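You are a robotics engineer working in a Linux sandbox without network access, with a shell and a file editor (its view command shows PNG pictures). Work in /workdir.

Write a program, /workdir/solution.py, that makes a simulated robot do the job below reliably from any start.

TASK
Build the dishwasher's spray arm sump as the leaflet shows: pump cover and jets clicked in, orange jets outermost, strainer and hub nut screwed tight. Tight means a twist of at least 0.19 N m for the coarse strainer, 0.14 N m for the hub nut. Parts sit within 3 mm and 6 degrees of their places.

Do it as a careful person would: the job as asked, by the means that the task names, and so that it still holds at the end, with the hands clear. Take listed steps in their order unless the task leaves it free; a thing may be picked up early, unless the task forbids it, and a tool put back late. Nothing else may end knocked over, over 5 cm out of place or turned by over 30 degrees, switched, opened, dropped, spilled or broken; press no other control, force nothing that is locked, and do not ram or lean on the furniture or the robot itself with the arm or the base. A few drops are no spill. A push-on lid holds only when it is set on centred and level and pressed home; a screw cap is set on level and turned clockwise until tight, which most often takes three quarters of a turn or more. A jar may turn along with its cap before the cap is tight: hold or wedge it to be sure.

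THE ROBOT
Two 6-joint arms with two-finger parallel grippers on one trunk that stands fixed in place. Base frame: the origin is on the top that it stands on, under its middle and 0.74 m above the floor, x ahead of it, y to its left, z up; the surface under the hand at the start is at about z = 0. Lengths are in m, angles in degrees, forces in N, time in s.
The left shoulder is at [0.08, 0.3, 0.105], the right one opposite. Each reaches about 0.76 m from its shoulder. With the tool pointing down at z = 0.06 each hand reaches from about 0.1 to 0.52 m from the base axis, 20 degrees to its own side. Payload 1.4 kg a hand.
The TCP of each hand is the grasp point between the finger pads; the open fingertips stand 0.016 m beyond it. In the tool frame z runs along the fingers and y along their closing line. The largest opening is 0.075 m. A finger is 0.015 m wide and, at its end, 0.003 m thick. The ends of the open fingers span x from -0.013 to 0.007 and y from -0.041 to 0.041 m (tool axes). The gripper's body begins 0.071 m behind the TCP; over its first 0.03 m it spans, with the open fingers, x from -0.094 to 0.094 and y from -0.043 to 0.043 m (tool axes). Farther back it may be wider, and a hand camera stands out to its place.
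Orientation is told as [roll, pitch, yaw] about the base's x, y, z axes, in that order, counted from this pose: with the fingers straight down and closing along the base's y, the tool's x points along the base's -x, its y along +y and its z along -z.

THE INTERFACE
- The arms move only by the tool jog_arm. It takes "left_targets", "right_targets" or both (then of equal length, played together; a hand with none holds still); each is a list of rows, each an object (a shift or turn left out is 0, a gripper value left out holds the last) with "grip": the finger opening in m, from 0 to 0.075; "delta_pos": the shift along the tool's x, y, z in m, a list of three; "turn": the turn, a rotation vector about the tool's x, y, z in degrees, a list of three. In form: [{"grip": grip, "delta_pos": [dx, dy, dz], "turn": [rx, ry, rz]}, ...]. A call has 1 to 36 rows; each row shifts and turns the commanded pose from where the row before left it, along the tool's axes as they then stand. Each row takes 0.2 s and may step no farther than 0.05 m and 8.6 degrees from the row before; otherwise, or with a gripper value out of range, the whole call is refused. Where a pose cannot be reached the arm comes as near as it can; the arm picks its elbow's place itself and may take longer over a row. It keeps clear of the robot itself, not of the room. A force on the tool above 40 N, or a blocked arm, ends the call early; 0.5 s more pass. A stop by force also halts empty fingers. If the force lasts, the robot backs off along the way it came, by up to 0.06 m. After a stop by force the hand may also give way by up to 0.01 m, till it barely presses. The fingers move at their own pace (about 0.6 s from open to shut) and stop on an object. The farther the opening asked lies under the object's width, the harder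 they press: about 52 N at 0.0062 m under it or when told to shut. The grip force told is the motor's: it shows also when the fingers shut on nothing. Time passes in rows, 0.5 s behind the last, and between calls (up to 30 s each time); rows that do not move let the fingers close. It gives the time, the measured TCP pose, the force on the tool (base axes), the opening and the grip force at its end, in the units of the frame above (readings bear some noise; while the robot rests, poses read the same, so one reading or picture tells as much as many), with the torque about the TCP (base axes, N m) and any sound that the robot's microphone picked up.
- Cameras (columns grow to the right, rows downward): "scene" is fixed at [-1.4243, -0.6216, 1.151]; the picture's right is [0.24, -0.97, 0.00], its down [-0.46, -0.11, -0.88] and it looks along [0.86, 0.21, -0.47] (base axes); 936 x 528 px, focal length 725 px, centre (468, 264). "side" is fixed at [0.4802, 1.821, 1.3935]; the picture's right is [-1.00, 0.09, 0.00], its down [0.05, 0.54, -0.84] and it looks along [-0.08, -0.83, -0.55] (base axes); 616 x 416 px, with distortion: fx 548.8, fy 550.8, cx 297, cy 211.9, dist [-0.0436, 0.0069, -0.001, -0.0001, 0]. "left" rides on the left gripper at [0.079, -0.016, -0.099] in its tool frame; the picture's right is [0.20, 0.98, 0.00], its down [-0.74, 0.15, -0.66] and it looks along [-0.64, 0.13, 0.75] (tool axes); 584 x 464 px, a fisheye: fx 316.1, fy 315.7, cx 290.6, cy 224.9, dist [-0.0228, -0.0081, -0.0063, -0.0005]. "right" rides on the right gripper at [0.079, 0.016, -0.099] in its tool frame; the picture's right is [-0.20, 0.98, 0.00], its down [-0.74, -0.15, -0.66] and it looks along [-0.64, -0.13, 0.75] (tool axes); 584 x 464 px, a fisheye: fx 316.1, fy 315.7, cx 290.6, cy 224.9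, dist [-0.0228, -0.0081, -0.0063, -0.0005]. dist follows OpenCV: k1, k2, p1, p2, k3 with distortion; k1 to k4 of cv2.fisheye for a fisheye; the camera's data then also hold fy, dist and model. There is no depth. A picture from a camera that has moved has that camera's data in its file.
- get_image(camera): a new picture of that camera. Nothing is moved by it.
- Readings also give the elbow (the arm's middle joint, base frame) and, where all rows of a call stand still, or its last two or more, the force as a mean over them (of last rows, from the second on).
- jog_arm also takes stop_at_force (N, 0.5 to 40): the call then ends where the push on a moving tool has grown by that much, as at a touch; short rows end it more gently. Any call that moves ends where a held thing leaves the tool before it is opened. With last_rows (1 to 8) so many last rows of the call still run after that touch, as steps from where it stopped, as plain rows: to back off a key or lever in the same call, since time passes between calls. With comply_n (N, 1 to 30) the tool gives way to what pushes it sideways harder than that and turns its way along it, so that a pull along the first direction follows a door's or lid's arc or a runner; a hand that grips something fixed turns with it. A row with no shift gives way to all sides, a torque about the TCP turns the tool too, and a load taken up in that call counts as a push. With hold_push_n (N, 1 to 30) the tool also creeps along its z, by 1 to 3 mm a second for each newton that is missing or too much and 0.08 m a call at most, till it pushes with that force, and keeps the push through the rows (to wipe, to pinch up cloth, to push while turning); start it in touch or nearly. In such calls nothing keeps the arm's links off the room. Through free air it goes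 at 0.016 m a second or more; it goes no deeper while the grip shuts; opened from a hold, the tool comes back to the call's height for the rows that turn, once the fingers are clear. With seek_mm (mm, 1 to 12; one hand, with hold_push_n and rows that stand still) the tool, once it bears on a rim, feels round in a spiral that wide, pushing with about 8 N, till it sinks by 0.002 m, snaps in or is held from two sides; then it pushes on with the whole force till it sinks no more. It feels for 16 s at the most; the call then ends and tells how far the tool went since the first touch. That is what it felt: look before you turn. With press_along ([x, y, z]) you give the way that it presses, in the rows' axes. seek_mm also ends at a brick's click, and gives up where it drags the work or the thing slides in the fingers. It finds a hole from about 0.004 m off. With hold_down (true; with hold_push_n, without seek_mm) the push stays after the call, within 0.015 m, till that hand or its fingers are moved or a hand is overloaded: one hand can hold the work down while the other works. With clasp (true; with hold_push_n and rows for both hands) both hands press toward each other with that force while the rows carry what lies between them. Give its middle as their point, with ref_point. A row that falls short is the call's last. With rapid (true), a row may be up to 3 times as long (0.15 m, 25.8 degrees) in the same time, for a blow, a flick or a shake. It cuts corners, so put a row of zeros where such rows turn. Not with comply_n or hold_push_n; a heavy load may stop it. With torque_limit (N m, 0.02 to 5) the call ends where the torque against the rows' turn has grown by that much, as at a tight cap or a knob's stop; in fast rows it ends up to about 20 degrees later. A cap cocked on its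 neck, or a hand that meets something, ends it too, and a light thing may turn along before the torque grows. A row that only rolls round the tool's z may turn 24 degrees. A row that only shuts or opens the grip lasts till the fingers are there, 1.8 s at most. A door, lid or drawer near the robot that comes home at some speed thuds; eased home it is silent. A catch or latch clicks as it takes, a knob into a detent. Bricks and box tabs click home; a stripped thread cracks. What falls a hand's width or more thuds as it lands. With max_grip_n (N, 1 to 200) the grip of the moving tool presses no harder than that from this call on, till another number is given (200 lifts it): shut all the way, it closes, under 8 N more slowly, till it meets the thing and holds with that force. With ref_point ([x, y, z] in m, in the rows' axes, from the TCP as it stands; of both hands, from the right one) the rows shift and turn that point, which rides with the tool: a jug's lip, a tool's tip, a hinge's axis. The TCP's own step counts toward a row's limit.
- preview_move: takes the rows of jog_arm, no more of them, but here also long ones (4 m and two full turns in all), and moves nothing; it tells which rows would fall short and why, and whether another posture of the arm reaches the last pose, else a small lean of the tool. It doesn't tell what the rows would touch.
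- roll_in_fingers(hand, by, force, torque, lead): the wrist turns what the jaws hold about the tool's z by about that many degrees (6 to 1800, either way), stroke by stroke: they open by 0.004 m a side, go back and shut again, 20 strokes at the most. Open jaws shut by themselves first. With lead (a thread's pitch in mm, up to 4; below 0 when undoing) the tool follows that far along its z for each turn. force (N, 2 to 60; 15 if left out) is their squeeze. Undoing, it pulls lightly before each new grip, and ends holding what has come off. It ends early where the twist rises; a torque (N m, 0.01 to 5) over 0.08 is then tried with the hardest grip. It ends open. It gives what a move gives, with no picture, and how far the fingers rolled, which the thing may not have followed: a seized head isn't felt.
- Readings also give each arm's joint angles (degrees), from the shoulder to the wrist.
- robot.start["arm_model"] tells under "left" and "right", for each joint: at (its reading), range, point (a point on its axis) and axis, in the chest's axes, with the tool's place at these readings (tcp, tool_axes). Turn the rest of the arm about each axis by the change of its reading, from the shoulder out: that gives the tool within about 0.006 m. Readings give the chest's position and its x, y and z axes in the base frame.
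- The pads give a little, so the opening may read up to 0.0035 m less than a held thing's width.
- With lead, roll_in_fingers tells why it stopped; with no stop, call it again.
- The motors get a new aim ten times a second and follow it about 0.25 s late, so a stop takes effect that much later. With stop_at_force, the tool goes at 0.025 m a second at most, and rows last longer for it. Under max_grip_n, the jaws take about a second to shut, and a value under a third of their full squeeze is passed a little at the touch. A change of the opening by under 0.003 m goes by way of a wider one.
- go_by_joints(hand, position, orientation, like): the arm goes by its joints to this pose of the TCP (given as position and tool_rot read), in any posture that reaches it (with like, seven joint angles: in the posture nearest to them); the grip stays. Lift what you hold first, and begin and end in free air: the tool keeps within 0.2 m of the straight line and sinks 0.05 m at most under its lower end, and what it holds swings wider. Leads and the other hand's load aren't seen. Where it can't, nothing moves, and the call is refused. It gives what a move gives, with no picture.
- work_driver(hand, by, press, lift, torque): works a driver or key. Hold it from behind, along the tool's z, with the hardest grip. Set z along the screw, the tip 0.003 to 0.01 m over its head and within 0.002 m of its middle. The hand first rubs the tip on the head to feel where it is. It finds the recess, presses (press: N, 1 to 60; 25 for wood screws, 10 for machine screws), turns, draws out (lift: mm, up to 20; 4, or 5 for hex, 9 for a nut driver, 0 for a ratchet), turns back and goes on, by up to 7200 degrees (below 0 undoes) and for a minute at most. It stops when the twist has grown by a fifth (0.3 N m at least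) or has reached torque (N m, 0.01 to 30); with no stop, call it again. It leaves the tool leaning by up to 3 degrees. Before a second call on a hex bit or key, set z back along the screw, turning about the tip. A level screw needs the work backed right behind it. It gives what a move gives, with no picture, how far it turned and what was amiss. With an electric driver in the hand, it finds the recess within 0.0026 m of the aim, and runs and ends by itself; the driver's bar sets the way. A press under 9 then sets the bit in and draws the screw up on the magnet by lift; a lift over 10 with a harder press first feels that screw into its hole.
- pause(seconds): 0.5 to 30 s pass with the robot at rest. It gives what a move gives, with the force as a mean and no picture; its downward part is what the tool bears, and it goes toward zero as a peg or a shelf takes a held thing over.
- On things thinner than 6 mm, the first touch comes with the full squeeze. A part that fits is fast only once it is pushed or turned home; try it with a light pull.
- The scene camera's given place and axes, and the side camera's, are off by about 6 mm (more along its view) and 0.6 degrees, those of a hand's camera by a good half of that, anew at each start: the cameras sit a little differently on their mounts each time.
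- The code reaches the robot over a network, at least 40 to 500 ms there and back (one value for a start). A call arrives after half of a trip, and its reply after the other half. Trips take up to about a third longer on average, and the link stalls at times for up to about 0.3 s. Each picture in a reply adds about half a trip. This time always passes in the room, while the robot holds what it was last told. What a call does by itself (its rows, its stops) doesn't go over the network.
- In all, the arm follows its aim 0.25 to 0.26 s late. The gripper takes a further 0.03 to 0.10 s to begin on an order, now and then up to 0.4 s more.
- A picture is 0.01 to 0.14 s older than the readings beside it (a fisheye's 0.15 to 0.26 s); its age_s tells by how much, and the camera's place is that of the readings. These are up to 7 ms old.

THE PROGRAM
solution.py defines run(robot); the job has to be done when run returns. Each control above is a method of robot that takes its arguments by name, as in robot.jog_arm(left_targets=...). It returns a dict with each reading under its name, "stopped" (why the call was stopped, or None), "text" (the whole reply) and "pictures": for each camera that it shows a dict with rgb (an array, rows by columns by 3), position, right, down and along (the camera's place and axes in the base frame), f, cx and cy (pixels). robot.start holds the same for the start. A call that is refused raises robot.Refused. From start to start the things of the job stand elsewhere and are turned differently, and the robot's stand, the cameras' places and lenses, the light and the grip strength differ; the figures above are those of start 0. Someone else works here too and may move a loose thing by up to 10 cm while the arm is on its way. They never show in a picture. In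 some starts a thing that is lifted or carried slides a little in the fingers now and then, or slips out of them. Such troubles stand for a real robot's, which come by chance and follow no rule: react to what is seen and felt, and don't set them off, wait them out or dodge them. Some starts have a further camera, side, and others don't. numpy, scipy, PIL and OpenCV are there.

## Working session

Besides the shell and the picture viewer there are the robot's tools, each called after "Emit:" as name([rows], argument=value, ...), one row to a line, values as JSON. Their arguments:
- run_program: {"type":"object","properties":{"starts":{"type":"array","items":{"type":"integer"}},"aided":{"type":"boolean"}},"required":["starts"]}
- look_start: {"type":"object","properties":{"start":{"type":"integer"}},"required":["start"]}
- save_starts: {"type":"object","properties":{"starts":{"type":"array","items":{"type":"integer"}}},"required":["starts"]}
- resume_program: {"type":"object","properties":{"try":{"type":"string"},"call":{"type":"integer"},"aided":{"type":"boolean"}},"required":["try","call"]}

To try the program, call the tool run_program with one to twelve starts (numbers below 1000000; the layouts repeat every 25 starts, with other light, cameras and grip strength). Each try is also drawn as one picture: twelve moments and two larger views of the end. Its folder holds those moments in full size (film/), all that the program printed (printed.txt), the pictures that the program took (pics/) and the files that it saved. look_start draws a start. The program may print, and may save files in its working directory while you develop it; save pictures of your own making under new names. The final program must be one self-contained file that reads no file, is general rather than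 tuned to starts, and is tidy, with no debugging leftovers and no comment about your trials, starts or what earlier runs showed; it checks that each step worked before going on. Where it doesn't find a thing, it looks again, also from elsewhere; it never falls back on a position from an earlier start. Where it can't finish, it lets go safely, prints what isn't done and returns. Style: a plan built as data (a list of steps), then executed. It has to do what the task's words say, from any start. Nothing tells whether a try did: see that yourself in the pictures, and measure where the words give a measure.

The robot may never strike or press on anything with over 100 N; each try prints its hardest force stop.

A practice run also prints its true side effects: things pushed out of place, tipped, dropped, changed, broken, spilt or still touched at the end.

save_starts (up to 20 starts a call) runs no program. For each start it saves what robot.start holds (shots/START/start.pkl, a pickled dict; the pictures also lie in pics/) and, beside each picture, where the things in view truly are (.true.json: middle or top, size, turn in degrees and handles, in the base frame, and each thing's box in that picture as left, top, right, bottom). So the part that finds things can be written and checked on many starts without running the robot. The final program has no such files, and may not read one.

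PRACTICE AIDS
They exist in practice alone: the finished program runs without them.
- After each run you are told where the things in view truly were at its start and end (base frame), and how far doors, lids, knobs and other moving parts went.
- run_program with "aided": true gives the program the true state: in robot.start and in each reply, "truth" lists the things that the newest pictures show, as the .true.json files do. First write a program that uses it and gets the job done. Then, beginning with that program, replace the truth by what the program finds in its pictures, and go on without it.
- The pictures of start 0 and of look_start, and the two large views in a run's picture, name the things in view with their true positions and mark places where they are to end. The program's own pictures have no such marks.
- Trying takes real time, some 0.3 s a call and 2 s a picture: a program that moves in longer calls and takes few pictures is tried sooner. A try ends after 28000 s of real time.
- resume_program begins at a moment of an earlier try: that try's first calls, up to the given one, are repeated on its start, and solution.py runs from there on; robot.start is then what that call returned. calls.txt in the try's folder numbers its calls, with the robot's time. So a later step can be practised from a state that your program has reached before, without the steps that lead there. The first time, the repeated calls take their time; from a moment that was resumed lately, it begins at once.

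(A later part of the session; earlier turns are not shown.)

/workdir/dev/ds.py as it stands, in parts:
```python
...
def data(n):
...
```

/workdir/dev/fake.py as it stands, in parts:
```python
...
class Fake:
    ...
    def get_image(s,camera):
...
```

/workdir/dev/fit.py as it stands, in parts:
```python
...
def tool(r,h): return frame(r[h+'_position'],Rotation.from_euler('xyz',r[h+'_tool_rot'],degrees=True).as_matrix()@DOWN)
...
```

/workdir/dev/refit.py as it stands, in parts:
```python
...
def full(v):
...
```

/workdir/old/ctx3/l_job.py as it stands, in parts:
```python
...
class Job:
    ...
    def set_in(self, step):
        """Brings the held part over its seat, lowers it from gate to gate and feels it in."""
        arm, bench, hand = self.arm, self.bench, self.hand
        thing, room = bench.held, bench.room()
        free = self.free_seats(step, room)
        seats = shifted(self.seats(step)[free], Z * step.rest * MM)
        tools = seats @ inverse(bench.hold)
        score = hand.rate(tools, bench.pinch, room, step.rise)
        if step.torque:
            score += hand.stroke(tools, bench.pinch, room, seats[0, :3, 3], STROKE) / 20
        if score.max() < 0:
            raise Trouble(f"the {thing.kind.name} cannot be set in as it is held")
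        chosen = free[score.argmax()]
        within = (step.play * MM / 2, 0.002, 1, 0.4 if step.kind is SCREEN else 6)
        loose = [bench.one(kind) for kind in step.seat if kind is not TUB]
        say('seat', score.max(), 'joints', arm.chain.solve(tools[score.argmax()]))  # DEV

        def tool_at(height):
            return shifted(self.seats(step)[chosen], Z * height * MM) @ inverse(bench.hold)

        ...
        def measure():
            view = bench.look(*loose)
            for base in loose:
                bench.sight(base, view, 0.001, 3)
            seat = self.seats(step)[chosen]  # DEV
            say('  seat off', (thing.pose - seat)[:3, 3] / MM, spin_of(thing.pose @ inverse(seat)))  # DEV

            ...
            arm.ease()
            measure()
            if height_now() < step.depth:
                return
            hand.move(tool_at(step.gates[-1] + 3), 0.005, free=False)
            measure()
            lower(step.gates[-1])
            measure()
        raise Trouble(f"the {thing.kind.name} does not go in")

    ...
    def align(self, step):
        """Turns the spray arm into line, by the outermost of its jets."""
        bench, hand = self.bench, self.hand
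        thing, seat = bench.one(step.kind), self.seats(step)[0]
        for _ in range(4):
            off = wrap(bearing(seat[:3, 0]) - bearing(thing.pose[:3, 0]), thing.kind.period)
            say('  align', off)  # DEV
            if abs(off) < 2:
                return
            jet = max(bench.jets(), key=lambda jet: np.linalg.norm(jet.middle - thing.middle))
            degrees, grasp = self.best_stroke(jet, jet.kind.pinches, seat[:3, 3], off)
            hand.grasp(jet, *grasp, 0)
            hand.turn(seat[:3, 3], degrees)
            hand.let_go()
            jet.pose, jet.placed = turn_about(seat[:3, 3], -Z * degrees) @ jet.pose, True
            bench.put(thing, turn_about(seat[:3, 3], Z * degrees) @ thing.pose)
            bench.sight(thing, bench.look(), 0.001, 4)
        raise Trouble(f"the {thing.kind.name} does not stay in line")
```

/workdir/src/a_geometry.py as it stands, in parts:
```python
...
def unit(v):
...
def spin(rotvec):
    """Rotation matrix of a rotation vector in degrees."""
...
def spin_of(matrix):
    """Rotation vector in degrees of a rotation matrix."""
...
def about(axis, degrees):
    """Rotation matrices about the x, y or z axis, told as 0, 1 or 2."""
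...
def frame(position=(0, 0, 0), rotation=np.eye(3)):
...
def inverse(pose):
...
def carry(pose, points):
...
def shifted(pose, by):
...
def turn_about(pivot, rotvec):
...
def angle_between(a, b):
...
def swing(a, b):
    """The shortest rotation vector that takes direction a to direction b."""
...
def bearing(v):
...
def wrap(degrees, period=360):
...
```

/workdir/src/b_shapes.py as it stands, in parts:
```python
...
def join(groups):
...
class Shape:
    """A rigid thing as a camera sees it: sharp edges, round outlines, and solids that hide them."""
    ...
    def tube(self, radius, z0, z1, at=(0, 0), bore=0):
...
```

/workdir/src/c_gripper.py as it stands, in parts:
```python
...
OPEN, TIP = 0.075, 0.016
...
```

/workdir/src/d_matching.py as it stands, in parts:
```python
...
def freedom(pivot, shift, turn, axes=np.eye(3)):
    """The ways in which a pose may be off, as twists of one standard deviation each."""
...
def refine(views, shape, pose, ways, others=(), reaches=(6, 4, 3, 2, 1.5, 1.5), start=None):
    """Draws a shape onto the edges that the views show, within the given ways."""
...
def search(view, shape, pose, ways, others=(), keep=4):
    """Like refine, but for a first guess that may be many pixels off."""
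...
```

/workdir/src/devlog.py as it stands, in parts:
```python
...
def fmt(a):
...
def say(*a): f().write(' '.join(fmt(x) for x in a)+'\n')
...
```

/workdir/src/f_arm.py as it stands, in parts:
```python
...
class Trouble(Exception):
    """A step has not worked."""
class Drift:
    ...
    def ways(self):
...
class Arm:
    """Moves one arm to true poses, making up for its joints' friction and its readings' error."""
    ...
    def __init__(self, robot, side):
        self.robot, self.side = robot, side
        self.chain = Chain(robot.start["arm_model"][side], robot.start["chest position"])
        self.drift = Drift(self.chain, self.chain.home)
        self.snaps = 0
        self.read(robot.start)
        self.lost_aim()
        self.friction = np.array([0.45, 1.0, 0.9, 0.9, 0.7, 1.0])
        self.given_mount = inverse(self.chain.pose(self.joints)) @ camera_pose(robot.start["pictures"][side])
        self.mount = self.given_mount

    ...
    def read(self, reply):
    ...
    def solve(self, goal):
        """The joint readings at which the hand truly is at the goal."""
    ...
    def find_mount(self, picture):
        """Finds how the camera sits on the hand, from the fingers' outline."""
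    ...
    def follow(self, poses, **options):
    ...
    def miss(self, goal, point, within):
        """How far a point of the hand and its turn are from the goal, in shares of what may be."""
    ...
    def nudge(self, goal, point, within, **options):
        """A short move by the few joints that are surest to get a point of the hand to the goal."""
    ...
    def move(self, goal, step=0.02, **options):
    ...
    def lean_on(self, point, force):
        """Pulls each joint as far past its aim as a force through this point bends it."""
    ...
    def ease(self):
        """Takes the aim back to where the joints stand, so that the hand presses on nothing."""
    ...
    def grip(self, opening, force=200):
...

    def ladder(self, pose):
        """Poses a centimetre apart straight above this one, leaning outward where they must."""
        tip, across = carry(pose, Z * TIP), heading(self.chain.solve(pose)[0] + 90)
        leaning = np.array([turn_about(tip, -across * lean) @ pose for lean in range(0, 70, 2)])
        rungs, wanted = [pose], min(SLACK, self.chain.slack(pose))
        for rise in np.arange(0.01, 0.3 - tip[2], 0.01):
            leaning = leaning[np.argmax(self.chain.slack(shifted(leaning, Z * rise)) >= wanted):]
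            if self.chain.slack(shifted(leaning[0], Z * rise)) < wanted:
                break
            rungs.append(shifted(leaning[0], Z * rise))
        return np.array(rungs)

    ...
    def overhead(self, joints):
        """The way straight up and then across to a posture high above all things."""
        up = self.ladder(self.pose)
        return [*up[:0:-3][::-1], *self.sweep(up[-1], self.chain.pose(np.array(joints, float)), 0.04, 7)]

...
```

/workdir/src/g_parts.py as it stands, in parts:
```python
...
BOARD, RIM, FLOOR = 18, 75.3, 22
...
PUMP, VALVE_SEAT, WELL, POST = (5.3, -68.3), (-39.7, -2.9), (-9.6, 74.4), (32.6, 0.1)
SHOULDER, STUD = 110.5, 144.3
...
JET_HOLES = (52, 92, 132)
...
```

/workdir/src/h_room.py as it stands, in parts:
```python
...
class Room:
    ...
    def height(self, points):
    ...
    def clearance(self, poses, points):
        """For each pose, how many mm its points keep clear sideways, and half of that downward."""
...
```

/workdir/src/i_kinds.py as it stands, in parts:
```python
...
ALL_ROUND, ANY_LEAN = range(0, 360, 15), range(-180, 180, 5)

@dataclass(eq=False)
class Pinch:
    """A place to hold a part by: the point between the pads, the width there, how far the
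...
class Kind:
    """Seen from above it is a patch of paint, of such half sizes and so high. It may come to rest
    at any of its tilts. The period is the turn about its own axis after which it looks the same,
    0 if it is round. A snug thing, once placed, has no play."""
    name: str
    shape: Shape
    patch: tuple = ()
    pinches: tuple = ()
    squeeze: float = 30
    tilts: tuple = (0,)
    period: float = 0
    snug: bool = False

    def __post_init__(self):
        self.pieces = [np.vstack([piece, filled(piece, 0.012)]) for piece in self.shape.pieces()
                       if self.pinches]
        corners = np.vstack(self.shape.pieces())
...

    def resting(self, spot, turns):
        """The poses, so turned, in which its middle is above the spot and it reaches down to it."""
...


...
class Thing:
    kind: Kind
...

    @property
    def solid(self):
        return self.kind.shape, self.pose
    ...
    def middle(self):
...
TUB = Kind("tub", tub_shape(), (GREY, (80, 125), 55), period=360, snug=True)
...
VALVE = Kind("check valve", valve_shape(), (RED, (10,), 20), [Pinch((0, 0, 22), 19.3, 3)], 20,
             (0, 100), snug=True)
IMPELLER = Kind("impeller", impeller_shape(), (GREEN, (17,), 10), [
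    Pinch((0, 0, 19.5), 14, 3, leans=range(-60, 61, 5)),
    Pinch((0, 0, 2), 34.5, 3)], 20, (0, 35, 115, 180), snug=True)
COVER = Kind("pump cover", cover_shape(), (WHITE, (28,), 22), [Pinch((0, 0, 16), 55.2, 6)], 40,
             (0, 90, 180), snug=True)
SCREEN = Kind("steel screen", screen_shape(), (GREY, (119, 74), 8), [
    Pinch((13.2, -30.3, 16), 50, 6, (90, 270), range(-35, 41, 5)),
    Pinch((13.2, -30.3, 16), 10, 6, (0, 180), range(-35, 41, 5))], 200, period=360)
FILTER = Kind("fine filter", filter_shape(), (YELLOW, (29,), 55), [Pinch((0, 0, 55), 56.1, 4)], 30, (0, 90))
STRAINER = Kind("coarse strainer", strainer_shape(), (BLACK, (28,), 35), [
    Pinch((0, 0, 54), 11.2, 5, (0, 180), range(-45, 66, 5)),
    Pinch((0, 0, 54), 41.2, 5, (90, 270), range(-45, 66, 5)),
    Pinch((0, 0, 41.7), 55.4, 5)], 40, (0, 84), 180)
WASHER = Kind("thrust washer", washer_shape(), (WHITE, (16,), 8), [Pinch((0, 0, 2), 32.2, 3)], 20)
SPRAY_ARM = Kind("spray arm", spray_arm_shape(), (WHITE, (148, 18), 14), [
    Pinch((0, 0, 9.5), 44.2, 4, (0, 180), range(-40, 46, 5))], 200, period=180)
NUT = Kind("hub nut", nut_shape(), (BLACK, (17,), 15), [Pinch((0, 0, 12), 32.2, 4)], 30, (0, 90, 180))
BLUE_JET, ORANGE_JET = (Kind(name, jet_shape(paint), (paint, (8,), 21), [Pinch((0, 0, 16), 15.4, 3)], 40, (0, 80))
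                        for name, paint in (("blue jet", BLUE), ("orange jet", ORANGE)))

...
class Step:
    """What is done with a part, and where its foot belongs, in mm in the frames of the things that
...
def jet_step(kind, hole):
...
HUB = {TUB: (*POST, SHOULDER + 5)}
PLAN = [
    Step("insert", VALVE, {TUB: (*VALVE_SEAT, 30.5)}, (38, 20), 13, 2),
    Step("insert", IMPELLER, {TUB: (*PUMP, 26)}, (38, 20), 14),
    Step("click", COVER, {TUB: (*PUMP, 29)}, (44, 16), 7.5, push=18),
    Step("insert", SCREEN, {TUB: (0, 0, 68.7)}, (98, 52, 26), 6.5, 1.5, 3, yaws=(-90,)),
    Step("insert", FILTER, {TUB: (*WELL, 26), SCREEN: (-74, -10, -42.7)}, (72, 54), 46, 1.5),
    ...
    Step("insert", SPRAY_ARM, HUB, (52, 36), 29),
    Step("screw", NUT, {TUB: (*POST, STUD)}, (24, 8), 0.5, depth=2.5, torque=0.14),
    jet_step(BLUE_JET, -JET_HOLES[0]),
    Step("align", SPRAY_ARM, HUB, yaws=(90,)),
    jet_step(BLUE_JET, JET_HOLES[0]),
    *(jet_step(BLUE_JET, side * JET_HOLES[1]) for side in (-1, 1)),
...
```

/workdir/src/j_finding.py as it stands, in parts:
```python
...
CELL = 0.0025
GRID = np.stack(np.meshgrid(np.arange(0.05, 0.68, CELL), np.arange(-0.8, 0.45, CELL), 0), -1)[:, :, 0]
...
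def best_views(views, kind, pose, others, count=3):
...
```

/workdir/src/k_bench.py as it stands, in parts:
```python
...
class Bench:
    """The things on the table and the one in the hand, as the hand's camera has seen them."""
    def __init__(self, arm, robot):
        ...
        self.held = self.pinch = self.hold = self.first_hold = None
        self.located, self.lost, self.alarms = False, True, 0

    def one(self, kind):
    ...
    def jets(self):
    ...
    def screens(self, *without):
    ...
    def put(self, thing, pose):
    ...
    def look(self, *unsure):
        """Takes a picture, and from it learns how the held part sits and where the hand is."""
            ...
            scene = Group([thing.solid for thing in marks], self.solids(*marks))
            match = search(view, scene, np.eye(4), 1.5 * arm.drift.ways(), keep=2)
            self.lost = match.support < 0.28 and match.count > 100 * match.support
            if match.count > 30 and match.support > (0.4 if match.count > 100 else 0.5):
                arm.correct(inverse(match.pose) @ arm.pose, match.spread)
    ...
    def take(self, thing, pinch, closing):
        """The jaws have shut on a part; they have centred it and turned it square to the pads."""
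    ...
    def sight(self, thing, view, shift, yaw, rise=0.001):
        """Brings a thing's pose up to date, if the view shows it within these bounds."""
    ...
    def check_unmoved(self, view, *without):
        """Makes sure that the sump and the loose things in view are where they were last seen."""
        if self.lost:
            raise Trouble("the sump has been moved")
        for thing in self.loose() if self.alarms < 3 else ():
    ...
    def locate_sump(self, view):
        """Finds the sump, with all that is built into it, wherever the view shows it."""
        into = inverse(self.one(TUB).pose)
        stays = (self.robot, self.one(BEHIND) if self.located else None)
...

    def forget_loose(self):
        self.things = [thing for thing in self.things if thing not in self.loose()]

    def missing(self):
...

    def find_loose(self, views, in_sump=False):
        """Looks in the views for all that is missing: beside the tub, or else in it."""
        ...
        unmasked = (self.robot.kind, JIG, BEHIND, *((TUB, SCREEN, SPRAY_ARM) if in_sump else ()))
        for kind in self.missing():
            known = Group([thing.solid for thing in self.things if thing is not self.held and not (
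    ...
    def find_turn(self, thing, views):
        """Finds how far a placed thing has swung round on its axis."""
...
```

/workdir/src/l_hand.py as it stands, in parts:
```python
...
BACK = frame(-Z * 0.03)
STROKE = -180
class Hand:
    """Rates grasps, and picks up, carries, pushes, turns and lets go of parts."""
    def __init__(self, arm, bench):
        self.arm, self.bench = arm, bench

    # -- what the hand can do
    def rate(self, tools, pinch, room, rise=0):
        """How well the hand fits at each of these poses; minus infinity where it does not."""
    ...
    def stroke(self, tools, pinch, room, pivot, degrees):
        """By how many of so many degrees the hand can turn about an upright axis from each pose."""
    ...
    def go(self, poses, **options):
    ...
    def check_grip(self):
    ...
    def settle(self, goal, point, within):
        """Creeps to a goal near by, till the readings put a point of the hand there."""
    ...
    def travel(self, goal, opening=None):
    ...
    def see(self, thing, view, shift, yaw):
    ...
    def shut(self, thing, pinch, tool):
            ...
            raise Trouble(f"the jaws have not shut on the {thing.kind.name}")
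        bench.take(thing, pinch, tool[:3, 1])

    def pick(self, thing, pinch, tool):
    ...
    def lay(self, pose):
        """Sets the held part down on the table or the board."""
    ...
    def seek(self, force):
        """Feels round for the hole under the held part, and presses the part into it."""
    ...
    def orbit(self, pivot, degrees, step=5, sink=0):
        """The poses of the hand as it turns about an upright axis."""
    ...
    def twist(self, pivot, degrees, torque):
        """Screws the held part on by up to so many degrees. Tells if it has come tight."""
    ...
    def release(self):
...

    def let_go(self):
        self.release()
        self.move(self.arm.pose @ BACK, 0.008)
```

```bash
cd /workdir; python3 - <<'E'
p='src/k_bench.py';s=open(p).read()
s=s.replace("self.located, self.lost, self.alarms = False, True, 0","self.located, self.alarms, self.match = False, 0, Match(None, 0, 0, None)")
s=s.replace('''            match = search(view, scene, np.eye(4), 1.5 * arm.drift.ways(), keep=2)
            self.lost = match.support < 0.28 and match.count > 100 * match.support
''','''            match = self.match = search(view, scene, np.eye(4), 1.5 * arm.drift.ways(), keep=2)
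''')
s=s.replace("        if self.lost:\n","        if self.match.support < 0.28 and self.match.count > 100 * self.match.support:\n")
s=s.replace('''    def forget_loose(self):
        self.things = [thing for thing in self.things if thing not in self.loose()]
''','''    def confirm(self, thing, views):
        """Tells if several views together show a thing where it was, and brings it up to date."""
        others = self.screens(thing)
        match = refine(best_views(views, thing.kind, thing.pose, others), *thing.solid,
                       freedom(thing.middle, 0.002, 2), others)
        say('  confirm', thing.kind.name, match.support, int(match.count), (carry(match.pose, thing.kind.middle) - thing.middle) * 1000)  # DEV
        if match.support > 0.54 and match.count > 20:
            self.put(thing, match.pose)
            return True
        return False
''')
s=s.replace('''        """Finds the sump, with all that is built into it, wherever the view shows it."""
''','''        """Finds the sump, with all that is built into it, wherever the latest view shows it."""
        if self.match.support > 0.5 and self.match.count > 150:
            return True
''')
open(p,'w').write(s)
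p='src/l_hand.py';s=open(p).read()
s=s.replace('''    def let_go(self):
        self.release()
        self.move(self.arm.pose @ BACK, 0.008)
''','''    def let_go(self):
        self.release()
        self.move(self.arm.pose @ BACK, 0.008)

    def wind_back(self, pivot, degrees, pinch, tool):
        """Takes a fresh hold of a round part, so many degrees back from where the hand has turned it."""
        thing = self.bench.held
        self.release()
        thing.pose = frame(np.append(pivot[:2], thing.pose[2, 3]), self.grasped[:3, :3])
        end = thing.pose @ tool
        self.go([turn_about(pivot, Z * angle) @ end for angle in np.linspace(degrees, 0, int(abs(degrees) / 7) + 2)])
        self.shut(thing, pinch, tool)
''')
s=s.replace("        bench.take(thing, pinch, tool[:3, 1])\n","        self.grasped = thing.pose\n        bench.take(thing, pinch, tool[:3, 1])\n")
s=s.replace("        self.arm, self.bench = arm, bench\n","        self.arm, self.bench, self.grasped = arm, bench, None\n")
open(p,'w').write(s)
p='src/f_arm.py';s=open(p).read()
s=s.replace('''        up = self.ladder(self.pose)
        return [*up[:0''','''        up = self.ladder(self.pose, 0.23)
        return [*up[:0''')
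s=s.replace("def ladder(self, pose):","def ladder(self, pose, top=0.3):").replace("0.3 - tip[2]","top - tip[2]")
open(p,'w').write(s)
p='src/i_kinds.py';s=open(p).read()
s=s.replace('''at any of its tilts. The period''','''at any of its tilts, and may be set down at any of its lays. The period''')
s=s.replace("    tilts: tuple = (0,)\n","    tilts: tuple = (0,)\n    lays: tuple = (0,)\n")
s=s.replace("(0, 100), snug=True)","(0, 90), (90,), snug=True)")
s=s.replace("(0, 35, 115, 180), snug","(0, 35, 115, 180), (0, 15, 30, 115), snug")
s=s.replace("(0, 90, 180), snug=True)","(0, 90, 180), (0, 20, 90, 105), snug=True)")
s=s.replace("56.1, 4)], 30, (0, 90))","56.1, 4)], 30,\n              (0, 90), (0, 90))")
s=s.replace("40, (0, 84), 180)","40, (0, 84), (0, 12, 84), 180)")
s=s.replace("32.2, 4)], 30, (0, 90, 180))","32.2, 4)], 30,\n           (0, 90, 180), (0, 20, 90, 105, 118))")
s=s.replace("15.4, 3)], 40, (0, 80))","15.4, 3)], 40,\n                             (0, 90), (90,))")
s=s.replace('Step("screw", NUT, {TUB: (*POST, STUD)}, (24, 8), 0.5, depth=2.5, torque=0.14)','Step("screw", NUT, {TUB: (*POST, 132)}, (36, 20), 12.8, depth=15, rest=12.3, torque=0.14)')
s=s.replace('''    jet_step(BLUE_JET, -JET_HOLES[0]),
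    Step("align", SPRAY_ARM, HUB, yaws=(90,)),''','''    jet_step(BLUE_JET, -JET_HOLES[0]),
    Step("align", SPRAY_ARM, HUB, yaws=(90,), play=10),''').replace('''    Step("align", SPRAY_ARM, HUB, yaws=(90,)),
]''','''    Step("align", SPRAY_ARM, HUB, yaws=(90,), play=2.5),
]''')
s=s.replace("@dataclass\nclass Step","@dataclass(eq=False)\nclass Step")
open(p,'w').write(s)
E
cat > src/m_choosing.py <<'E'
from l_hand import *  # DEV


# ---------------------------------------------------------------- choosing grasps

def both_ends(here, there):
    return np.minimum(here, there) + (here + there) / 4


class Planner:
    """Chooses how to hold a part, so that it can be taken from where it lies to where it goes."""

    def __init__(self, hand):
        self.hand, self.bench = hand, hand.bench

    def seats(self, step):
        turns = about(2, np.array(step.yaws))
        seats = [self.bench.one(kind).pose @ frame(np.array(at) * MM, turns) for kind, at in step.seat.items()]
        return frame(np.mean(seats, axis=0)[:, :3, 3], seats[0][:, :3, :3])

    def rate_seats(self, step, tools, pinch, room):
        """For each yaw of the seat and each of these grasps, how well the part can be set in."""
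        seats = self.seats(step)
        free = room.clearance(shifted(seats, Z * step.gates[0] * MM), np.vstack(step.kind.pieces)) >= 9
        score = np.full((len(seats), len(tools)), -np.inf)
        score[free] = self.hand.rate(shifted(seats[free], Z * step.rest * MM)[:, None] @ tools, pinch, room, step.rise)
        return score

    def grasps(self, thing, room):
        """For each of its pinches, the grasps by which a part can be picked up, with their ratings."""
        if thing is self.bench.held:
            yield self.bench.pinch, inverse(self.bench.hold)[None], np.array([60])
            return
        for pinch in thing.kind.pinches:
            here = self.hand.rate(thing.pose @ pinch.tools, pinch, room, 0.015)
            if (here > 0).any():
                yield pinch, pinch.tools[here > 0], here[here > 0]

    def best_grasp(self, thing, step):
        """The pinch and the hand's pose on the part that suit both ends of its way, or None."""
        room, options = self.bench.room(thing), []
        for pinch, tools, here in self.grasps(thing, room):
            there = self.rate_seats(step, tools, pinch, room).max(0)
            score = both_ends(here, there)
            options.append((score.max(), pinch, tools[score.argmax()]))
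            say('  option', pinch.width * 1000, len(tools), (there > 0).sum(), here[score.argmax()], there[score.argmax()])  # DEV
        score, *grasp = max(options, key=lambda option: option[0], default=(0,))
        return grasp if score > 0 else None

    def free_spots(self, room):
        """A few level places within easy reach that lie far from all things and from each other."""
        heights = room.height(GRID)
        away = GRID - self.hand.arm.chain.base
        level = (cv2.dilate(heights, None) == cv2.erode(heights, None)) & (heights < (BOARD + 1) * MM)
        space = cv2.distanceTransform(level.astype(np.uint8), cv2.DIST_L2, 5) * CELL
        space *= (np.abs(np.linalg.norm(away, axis=-1) - 0.32) < 0.12) & (np.abs(bearing(away) - 10) < 60)
        for _ in range(4):
            cell = np.unravel_index(space.argmax(), space.shape)
            if space[cell] > 0.035:
                yield GRID[cell] + Z * heights[cell]
            space[np.linalg.norm(GRID - GRID[cell], axis=-1) < 0.09] = 0

    def best_lay(self, thing, step):
        """How to set a part down anew: whether it can then be taken to its seat, the pose to set
        it down in, and the grasp for that."""
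        kind, room, options = thing.kind, self.bench.room(thing), []
        grasps, toward = list(self.grasps(thing, room)), about(2, np.array(ALL_ROUND))
        onward = [(pinch, pinch.tools[pinch.yaw % 180 == 0]) for pinch in kind.pinches if pinch.yaws is ALL_ROUND]
        onward = [(pinch, tools[self.rate_seats(step, tools, pinch, room).max(0) > 0]) for pinch, tools in onward]
        for spot, tilt in product(self.free_spots(room), {sign * lay for lay in kind.lays for sign in (-1, 1)}):
            settled = np.sign(tilt) * min(kind.tilts, key=lambda rest: abs(rest - 90)) * (abs(tilt) > 45)
            lying = kind.resting(spot, toward @ about(1, settled))
            helps = np.full(len(lying), settled == 0)
            for pinch, tools in onward if settled else ():
                helps |= (self.hand.rate(lying[:, None] @ tools, pinch, room, 0.015) > 35).any(1)
            worth = 100 * helps - 0.4 * abs(tilt - settled) - 0.1 * abs(settled)
            for pinch, tools, here in grasps:
                square = about(2, 90 - bearing(tools[:, :3, 1]))
                poses = kind.resting(spot, (toward @ about(1, tilt))[:, None] @ square)
                clear = room.clearance(shifted(poses[:, 0], Z * 0.008), np.vstack(kind.pieces)) >= 9
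                score = both_ends(here, self.hand.rate(poses @ tools, pinch, room, 0.015))
                score = np.where(clear[:, None], score + worth[:, None], -np.inf)
                turn, grasp = np.unravel_index(score.argmax(), score.shape)
                options.append((score.max(), helps[turn], poses[turn, grasp], (pinch, tools[grasp])))
        score, *lay = max(options, key=lambda option: option[0], default=(0,))
        if score <= 0:
            raise Trouble(f"the {kind.name} cannot be taken hold of where it lies")
        say('  lay', score, lay[0], carry(lay[1], kind.middle) * 1000, 'axis', lay[1][:3, 2] * 100)  # DEV
        return lay

    def best_stroke(self, thing, pivot, degrees):
        """The grasp from which a seated part can be turned by the most of so many degrees."""
        room, options = self.bench.room(thing), []
        for pinch in thing.kind.pinches[:2]:
            score = self.hand.rate(thing.pose @ pinch.tools, pinch, room)
            tools, score = pinch.tools[score > 0], score[score > 0]
            if len(tools):
                reach = self.hand.stroke(thing.pose @ tools, pinch, room, pivot, degrees)
                best = (reach + score).argmax()
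                options.append((reach[best] + score[best], reach[best], pinch, tools[best]))
        _, reach, *grasp = max(options, key=lambda option: option[0], default=(0, 0))
        if not reach:
            raise Trouble(f"the hand has no room to turn the {thing.kind.name}")
        return reach * np.sign(degrees), grasp
E
cat > src/n_job.py <<'E'
from m_choosing import *  # DEV


# ---------------------------------------------------------------- the job

STOWED = (35, -25, 100, 88, 0, 0)
LOOKOUTS = ([(facing, -5, 78, 90, 25, -85) for facing in (8, 30, 52, -14, -36, -58, -80, -102)],
            [(facing, 10, 62, 90, -25, 85) for facing in (-91, -69, -47, -25, -3, 19, 41, 63)])
WRIST_FRICTION = 0.23


class Job:
    """The right arm carries out the steps; each action is a method that raises Trouble if it fails."""

    ATTEMPTS = 5

    def __init__(self, robot):
        self.robot = robot
        self.arm, self.idle_arm = Arm(robot, "right"), Arm(robot, "left")
        body = Shape().tube(60, 0, 400)
        for arm in (self.arm, self.idle_arm):
            body.tube(57, 0, 145, arm.chain.base[:2] / MM)
        self.bench = Bench(self.arm, Kind("robot", body))
        self.hand = Hand(self.arm, self.bench)
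        self.planner = Planner(self.hand)
        self.oriented = self.surveyed = False
        self.parts, self.failures = {}, 0

    def carry_out(self, step):
        """Tries a step till it has worked, looking at everything anew after each failure."""
        for self.failures in range(self.ATTEMPTS):
            say('=====', step.action, step.kind.name, self.failures)  # DEV
            try:
                if not self.oriented:
                    self.orient()
                if not self.surveyed and not self.bench.held:
                    self.survey()
                getattr(self, step.action)(step)
                return True
            except (Trouble, self.robot.Refused, np.linalg.LinAlgError) as trouble:
                print(f"{step}: {trouble}")
                say('TROUBLE', str(trouble))  # DEV
                self.oriented = self.surveyed = False
        return False

    # -- looking round

    def prepare(self):
        self.idle_arm.follow(self.idle_arm.overhead(STOWED))
        mounted = self.arm.find_mount(self.robot.start["pictures"]["right"])
        for joints in LOOKOUTS[0]:
            if not mounted:
                self.arm.follow(self.arm.overhead(joints))
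                mounted = self.arm.find_mount(self.robot.get_image(camera="right")["pictures"]["right"])
        say('mount', mounted)  # DEV

    def look_from(self, joints):
        self.hand.go(self.arm.overhead(joints))
        return self.bench.look()

    def orient(self):
        """Frees the hand from the work, takes it up and finds the sump."""
        bench = self.bench
        if bench.held and bench.held.placed:
            self.hand.let_go()
        if not bench.held and self.arm.opening < 0.004:
            self.arm.grip(0.008)
        for joints in LOOKOUTS[0] + LOOKOUTS[1]:
            if bench.locate_sump(self.look_from(joints)):
                break
        else:
            raise Trouble("the sump is nowhere to be seen")
        for thing in bench.things:
            if thing.placed and thing.kind is SPRAY_ARM:
                bench.find_turn(thing, [bench.look()])
        self.oriented = True

    def survey(self):
        """Finds all loose things. If a part stays missing, it looks from elsewhere, and in the tub."""
        bench, views = self.bench, []
        doubted = bench.loose()
        bench.things = [thing for thing in bench.things if thing not in doubted]
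        for lookouts in LOOKOUTS:
            views += [self.look_from(joints) for joints in lookouts]
            bench.things += [thing for thing in doubted if bench.confirm(thing, views)]
            doubted = []
            bench.find_loose(views)
            if not any(kind.pinches for kind in bench.missing()):
                break
        else:
            bench.find_loose(views, in_sump=True)
        self.surveyed = True

    # -- bringing a part to its seat

    def fetch(self, step):
        """Picks up a part for this step, setting it down first if no grasp suits its seat."""
        bench, hand, planner = self.bench, self.hand, self.planner
        for _ in range(4):
            things = [bench.held] if bench.held else [thing for thing in bench.loose() if thing.kind is step.kind]
            if not things:
                raise Trouble(f"no {step.kind.name} is to be seen")
            afresh = bench.held and self.failures > 1 and 0 in step.kind.lays
            for thing in () if afresh else things:
                grasp = planner.best_grasp(thing, step)
                if grasp:
                    if not bench.held:
                        hand.pick(thing, *grasp)
                    self.parts[step] = thing
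                    return thing
            _, pose, grasp = planner.best_lay(things[0], step)
            if not bench.held:
                hand.pick(things[0], *grasp)
            hand.lay(pose)
            self.find_again(things[0])
        raise Trouble(f"the {step.kind.name} cannot be turned the right way up")

    def find_again(self, thing):
        """Sees how a part that was set down has come to rest."""
        arm, bench = self.arm, self.bench
        bench.things.remove(thing)
        views = []
        for rung in (4, 7):
            self.hand.go(arm.ladder(arm.pose)[1:rung + 1], grip=OPEN)
            views.append(bench.look())
        bench.find_loose(views, kinds=[thing.kind])
        if thing.kind in bench.missing():
            self.survey()

    def set_in(self, step):
        """Brings the held part over its seat, lowers it from gate to gate and feels it in."""
        arm, bench, hand = self.arm, self.bench, self.hand
        thing, room, snaps = bench.held, bench.room(), arm.snaps
        score = self.planner.rate_seats(step, inverse(bench.hold)[None], bench.pinch, room)[:, 0]
        if step.torque:
            seats = shifted(self.planner.seats(step), Z * step.rest * MM)
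            score += hand.stroke(seats @ inverse(bench.hold), bench.pinch, room, seats[0, :3, 3], STROKE) / 20
        if score.max() < 0:
            raise Trouble(f"the {thing.kind.name} cannot be set in as it is held")
        within = (step.play * MM / 2, 0.002, 1, 0.4 if step.kind is SCREEN else 6)
        loose = [bench.one(kind) for kind in step.seat if kind is not TUB]

        def seat():
            return self.planner.seats(step)[score.argmax()]

        def tool_at(height):
            return shifted(seat(), Z * height * MM) @ inverse(bench.hold)

        def height_now():
            return (arm.pose @ bench.hold - seat())[2, 3] / MM

        def measure():
            view = bench.look(*loose)
            seen = [bench.sight(base, view, 0.001, 3) for base in loose]
            say('  seat off', (thing.pose - seat())[:3, 3] / MM, spin_of(thing.pose @ inverse(seat())))  # DEV
            return view, all(seen)

        def lower(height):
            if height_now() > height + 14:
                hand.move(tool_at(height + 8), 0.005)
            hand.settle(tool_at(height), bench.hold[:3, 3], within)

        def feel_in():
            lower(step.entry + 3)
            arm.nudge(tool_at(max(step.entry - 6, step.rest - 3)), bench.hold[:3, 3], within, free=False)
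            say('  probe got', height_now())  # DEV
            if height_now() > max(step.entry - 2.5, step.depth):
                arm.ease()
                measure()  # DEV
                hand.seek(step.push)
                say('  sought', height_now())  # DEV
            if height_now() > step.rest + 5:
                hand.move(tool_at(step.rest + 3), 0.004, free=False)
            if arm.snaps == snaps:
                arm.nudge(tool_at(step.rest - 2), bench.hold[:3, 3], within, free=False)
            say('  down', height_now())  # DEV
            for share in (1, 1.3, 1.6) if step.action == "click" and height_now() < step.entry - 2 else ():
                if arm.snaps == snaps:
                    arm.lean_on(seat()[:3, 3], -Z * step.push * share)
                    arm.ease()
            arm.ease()
            hand.check_grip()

        say('seat', score.max(), 'joints', arm.chain.solve(tool_at(0)))  # DEV
        ladder = arm.ladder(tool_at(step.gates[1]))
        hand.travel(ladder[min(len(ladder) - 1, round((step.gates[0] - step.gates[1]) / 10))])
        view, seen = measure()
        bench.check_unmoved(view)
        if not seen and step.action == "click":
            raise Trouble("the place for the part is not where it was")
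        for gate in step.gates[1:]:
            for _ in range(3):
                lower(gate)
                measure()
                if np.abs(arm.miss(tool_at(gate), bench.hold[:3, 3], within)).max() < 2:
                    break
        for _ in range(3):
            feel_in()
            if step.action == "click" and arm.snaps == snaps:
                hand.move(shifted(arm.pose, Z * 0.006), 0.002, free=False)
            measure()
            if arm.snaps > snaps or height_now() < step.depth:
                thing.placed = True
                return
            hand.move(tool_at(step.gates[-1] + 3), 0.005, free=False)
            measure()
            lower(step.gates[-1])
            measure()
        raise Trouble(f"the {thing.kind.name} does not go in")

    def check_seated(self, thing, step):
        """Makes sure by sight, if need be from farther up, that a part sits in its place."""
        arm, bench = self.arm, self.bench
        for rung in (0, 5, 8):
            if rung:
                self.hand.go(arm.ladder(arm.pose)[:rung + 1])
            view, seats = bench.look(thing), self.planner.seats(step)
            seat = seats[0] if len(seats) == 1 else frame(seats[0, :3, 3], about(2, bearing(thing.pose[:3, 0])))
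            thing.pose = seat
            if bench.sight(thing, view, 0.0015, 2, 0.002):
                off = (thing.pose - seat)[:3, 3] / MM
                say('  SEATED', off)  # DEV
                if np.hypot(*off[:2]) < 3.5 and off[2] < max(step.depth, 2.5) + 0.5:
                    return
        thing.placed = False
        raise Trouble(f"the {thing.kind.name} does not sit in its place")

    # -- the actions

    def placed_part(self, step):
        thing = self.parts.get(step)
        return thing if thing and thing.placed else None

    def insert(self, step):
        if not self.placed_part(step):
            self.fetch(step)
            self.set_in(step)
            self.hand.let_go()
        self.check_seated(self.parts[step], step)

    click = insert

    def screw(self, step):
        """Sets a part on its thread and turns it, stroke by stroke, till it is tight."""
        arm, bench, hand = self.arm, self.bench, self.hand
        if not self.placed_part(step):
            self.fetch(step)
            self.set_in(step)
        thing, grasp, turned = self.parts[step], None, 0
        while turned > -3600:
            pivot = self.planner.seats(step)[0, :3, 3]
            if not bench.held:
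                degrees, grasp = self.planner.best_stroke(thing, pivot, STROKE)
                hand.grasp(thing, *grasp, 0)
            elif not grasp:
                degrees = -hand.stroke(arm.pose[None], bench.pinch, bench.room(), pivot, STROKE)[0]
            if hand.twist(pivot, degrees, step.torque + WRIST_FRICTION):
                hand.let_go()
                return self.check_seated(thing, step)
            turned += min(degrees, -30)
            if grasp and not thing.kind.period:
                hand.wind_back(pivot, degrees, *grasp)
            else:
                hand.let_go()
                bench.sight(thing, bench.look(thing), 0.001, 8, 0.002)
            say('  AFTER', turned, thing.middle * 1000)  # DEV
        raise Trouble(f"the {thing.kind.name} does not come tight")

    def align(self, step):
        """Swings the spray arm into line, within so many degrees of play, by its outermost jet."""
        arm, bench, hand = self.arm, self.bench, self.hand
        thing = bench.one(step.kind)
        for _ in range(4):
            seat = self.planner.seats(step)[0]
            bench.put(thing, frame(seat[:3, 3], about(2, bearing(thing.pose[:3, 0]))))
            hand.see(thing, bench.look(), 0.001, 5)
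            off = wrap(bearing(seat[:3, 0]) - bearing(thing.pose[:3, 0]), thing.kind.period)
            say('  align', off)  # DEV
            if abs(off) < step.play:
                return
            jet = max(bench.jets(), key=lambda jet: np.linalg.norm(jet.middle - thing.middle))
            degrees, grasp = self.planner.best_stroke(jet, seat[:3, 3], off)
            hand.grasp(jet, *grasp, 0)
            before, path = jet.pose, hand.orbit(seat[:3, 3], degrees)
            hand.go(path, free=False)
            arm.nudge(path[-1], bench.hold[:3, 3], (0.001, 0.004, 3, 6), free=False)
            hand.let_go()
            swung = wrap(bearing(jet.middle - seat[:3, 3]) - bearing((before - seat)[:3, 3]))
            jet.pose = before
            bench.put(thing, turn_about(seat[:3, 3], Z * swung) @ thing.pose)
        raise Trouble(f"the {thing.kind.name} does not stay in line")

    def withdraw(self, step):
        """Lets go of whatever is still held, and takes the hand up and away."""
        bench = self.bench
        try:
            if bench.held and not bench.held.placed:
                self.hand.lay(self.planner.best_lay(bench.held, step)[1])
            elif bench.held:
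                self.hand.let_go()
        except (Trouble, self.robot.Refused) as trouble:
            print(f"While letting go: {trouble}")
        self.arm.follow(self.arm.overhead(LOOKOUTS[0][4]))


def run(robot):
    job = Job(robot)
    job.prepare()
    for index, step in enumerate(PLAN):
        if not job.carry_out(step):
            print("Not done:", "; ".join(map(str, PLAN[index:])))
            break
    else:
        print("The sump is built.")
    job.withdraw(step)
E
python3 - <<'E'
p='/workdir/src/k_bench.py';s=open(p).read()
s=s.replace("def find_loose(self, views, in_sump=False):","def find_loose(self, views, in_sump=False, kinds=None):").replace("for kind in self.missing():","for kind in kinds or self.missing():")
open(p,'w').write(s)
p='/workdir/src/i_kinds.py';s=open(p).read()
s=s.replace('''    @property
    def rise(self):''','''    def __str__(self):
        return f"{self.action} the {self.kind.name}"

    @property
    def rise(self):''')
open(p,'w').write(s)
E
cat > /tmp/p1.py <<'E'
"""offline planning test on true layouts"""
from ds import *
from fake import Fake
import n_job,m_choosing,devlog,time,os
from n_job import *
os.chdir('/tmp');L=[]
m_choosing.say=lambda *a:L.append(' '.join(devlog.fmt(x) for x in a))
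for n in [int(x) for x in sys.argv[1].split(',')]:
    job=Job(Fake(0));b=job.bench;V=data(n)
    for t in b.things[1:]: t.pose=J
    b.located=True;b.find_loose(V)
    for step in PLAN[:9]:
        ts=[t for t in b.loose() if t.kind is step.kind]
        if not ts: ts=[Thing(SCREEN,frame((.373,.195,.027),about(2,180)))];b.things+=ts
        t=ts[0];o=[];t0=time.time()
        for k in range(4):
            L.clear()
            if job.planner.best_grasp(t,step):
                if o: print(n,t.kind.name,o,'then',L,'%.1fs'%(time.time()-t0))
                break
            L.clear()
            try: h,pose,(pinch,tool)=job.planner.best_lay(t,step)
            except Trouble as e: print(n,t.kind.name,o,e,t.middle.round(3),t.pose[:3,2].round(2));break
            o.append('axis %s '%t.pose[:3,2].round(2)+L[-1]+' w%.0f pick z %s put z %s'%(pinch.width*1000,(t.pose@tool)[:3,2].round(2),(pose@tool)[:3,2].round(2)))
            tilt=angle_between(pose[:3,2],Z);st=0 if tilt<45 else min(t.kind.tilts,key=lambda r:abs(r-90))
            t.pose=t.kind.resting(carry(pose,t.kind.middle)*[1,1,0]+Z*carry(pose,t.kind.corners)[:,2].min(),spin(unit(swing(Z,pose[:3,2]))*(st-tilt))@pose[:3,:3])
        else: print(n,t.kind.name,'FAIL',o)
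        t.pose=job.planner.seats(step)[0];t.placed=True
E
(dev/py /tmp/p1.py 26,28,29,31,33,37 > /tmp/o5 2>&1 &) ; dev/py /tmp/p1.py 38,40,42,43,45,47; sleep 15; cat /tmp/o5
```

```text
38 coarse strainer ['axis [-0.  -1.   0.1]   lay 176.54 True [425.0 -427.5 44.3] axis [49.7 86.1 10.5] w55 pick z [ 0.1 -0.2 -1. ] put z [ 0.1  0.2 -1. ]'] then ['  option 11.20 1 1 46.89 51.07', '  option 55.40 81 8 46.52 46.00'] 0.2s
38 spray arm [] the spray arm cannot be taken hold of where it lies [ 0.2 -0.2  0. ] [-0.  0.  1.]
40 impeller ['axis [-0.7 -0.   0.7]   lay 177.91 True [307.5 62.5 30.0] axis [0.0 0.0 100.0] w14 pick z [-0.1  0.2 -1. ] put z [ 0.7 -0.2 -0.6]'] then ['  option 14.00 168 149 57.82 57.82'] 0.2s
40 steel screen [] the steel screen cannot be taken hold of where it lies [0.4 0.2 0. ] [0. 0. 1.]
43 hub nut ['axis [ 0. -0. -1.]   lay 164.53 True [130.0 -112.5 17.4] axis [93.3 25.0 -25.9] w32 pick z [-0.2  0.4 -0.9] put z [ 0.7  0.2 -0.6]'] then ['  option 32.20 71 10 53.22 52.88'] 0.4s
45 coarse strainer ['axis [ 0.  -1.   0.1]   lay 176.03 True [425.0 -427.5 44.5] axis [49.7 86.1 10.5] w55 pick z [-0.1 -0.4 -0.9] put z [ 0.2  0.3 -0.9]'] then ['  option 55.40 85 8 46.52 46.00'] 0.2s
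47 steel screen ['axis [0. 0. 1.]   lay 182.78 True [317.5 55.0 30.1] axis [0.0 0.0 100.0] w50 pick z [ 0.   0.6 -0.8] put z [ 0.   0.6 -0.8]'] then ['  option 50.00 8 0 53.81 -inf', '  option 10.00 13 12 56.39 56.05'] 0.1s
26 coarse strainer ['axis [ 0.1 -1.   0.1]   lay 163.72 True [307.5 62.5 51.8] axis [20.8 0.0 97.8] w55 pick z [ 0.6  0.1 -0.8] put z [ 0.9 -0.  -0.4]'] then ['  option 41.20 12 11 57.28 57.28', '  option 55.40 158 135 57.59 53.42'] 0.2s
26 hub nut ['axis [-0.  0. -1.]   lay 170.05 True [130.0 -112.5 16.0] axis [96.6 25.9 0.0] w32 pick z [ 0.2 -0.7 -0.7] put z [ 0.7  0.2 -0.7]'] then ['  option 32.20 71 10 53.22 52.88'] 0.7s
31 steel screen ['axis [0. 0. 1.]   lay 182.78 True [317.5 55.0 30.1] axis [0.0 0.0 100.0] w50 pick z [ 0.   0.6 -0.8] put z [ 0.   0.6 -0.8]'] then ['  option 50.00 8 0 53.81 -inf', '  option 10.00 13 12 56.39 56.05'] 0.0s
33 impeller FAIL ['axis [ 0.1 -0.9 -0.5]   lay 71.41 False [287.5 -30.0 29.7] axis [90.6 0.0 -42.3] w34 pick z [ 0.2 -0.  -1. ] put z [ 0.1 -0.  -1. ]', 'axis [ 0.9  0.  -0.4]   lay 75.50 False [287.5 -30.0 29.7] axis [90.6 0.0 -42.3] w34 pick z [-0. -0. -1.] put z [ 0. -0. -1.]', 'axis [ 0.9  0.  -0.4]   lay 75.50 False [287.5 -30.0 29.7] axis [90.6 0.0 -42.3] w34 pick z [-0. -0. -1.] put z [ 0. -0. -1.]', 'axis [ 0.9  0.  -0.4]   lay 75.50 False [287.5 -30.0 29.7] axis [90.6 0.0 -42.3] w34 pick z [-0. -0. -1.] put z [ 0. -0. -1.]']
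33 steel screen ['axis [0. 0. 1.]   lay 182.78 True [317.5 55.0 30.1] axis [0.0 0.0 100.0] w50 pick z [ 0.   0.6 -0.8] put z [ 0.   0.6 -0.8]'] then ['  option 50.00 8 0 53.81 -inf', '  option 10.00 13 12 56.39 56.05'] 0.0s
37 steel screen ['axis [0. 0. 1.]   lay 182.78 True [317.5 55.0 30.1] axis [0.0 0.0 100.0] w50 pick z [ 0.   0.6 -0.8] put z [ 0.   0.6 -0.8]'] then ['  option 50.00 8 0 53.81 -inf', '  option 10.00 13 12 56.39 56.05'] 0.1s
```

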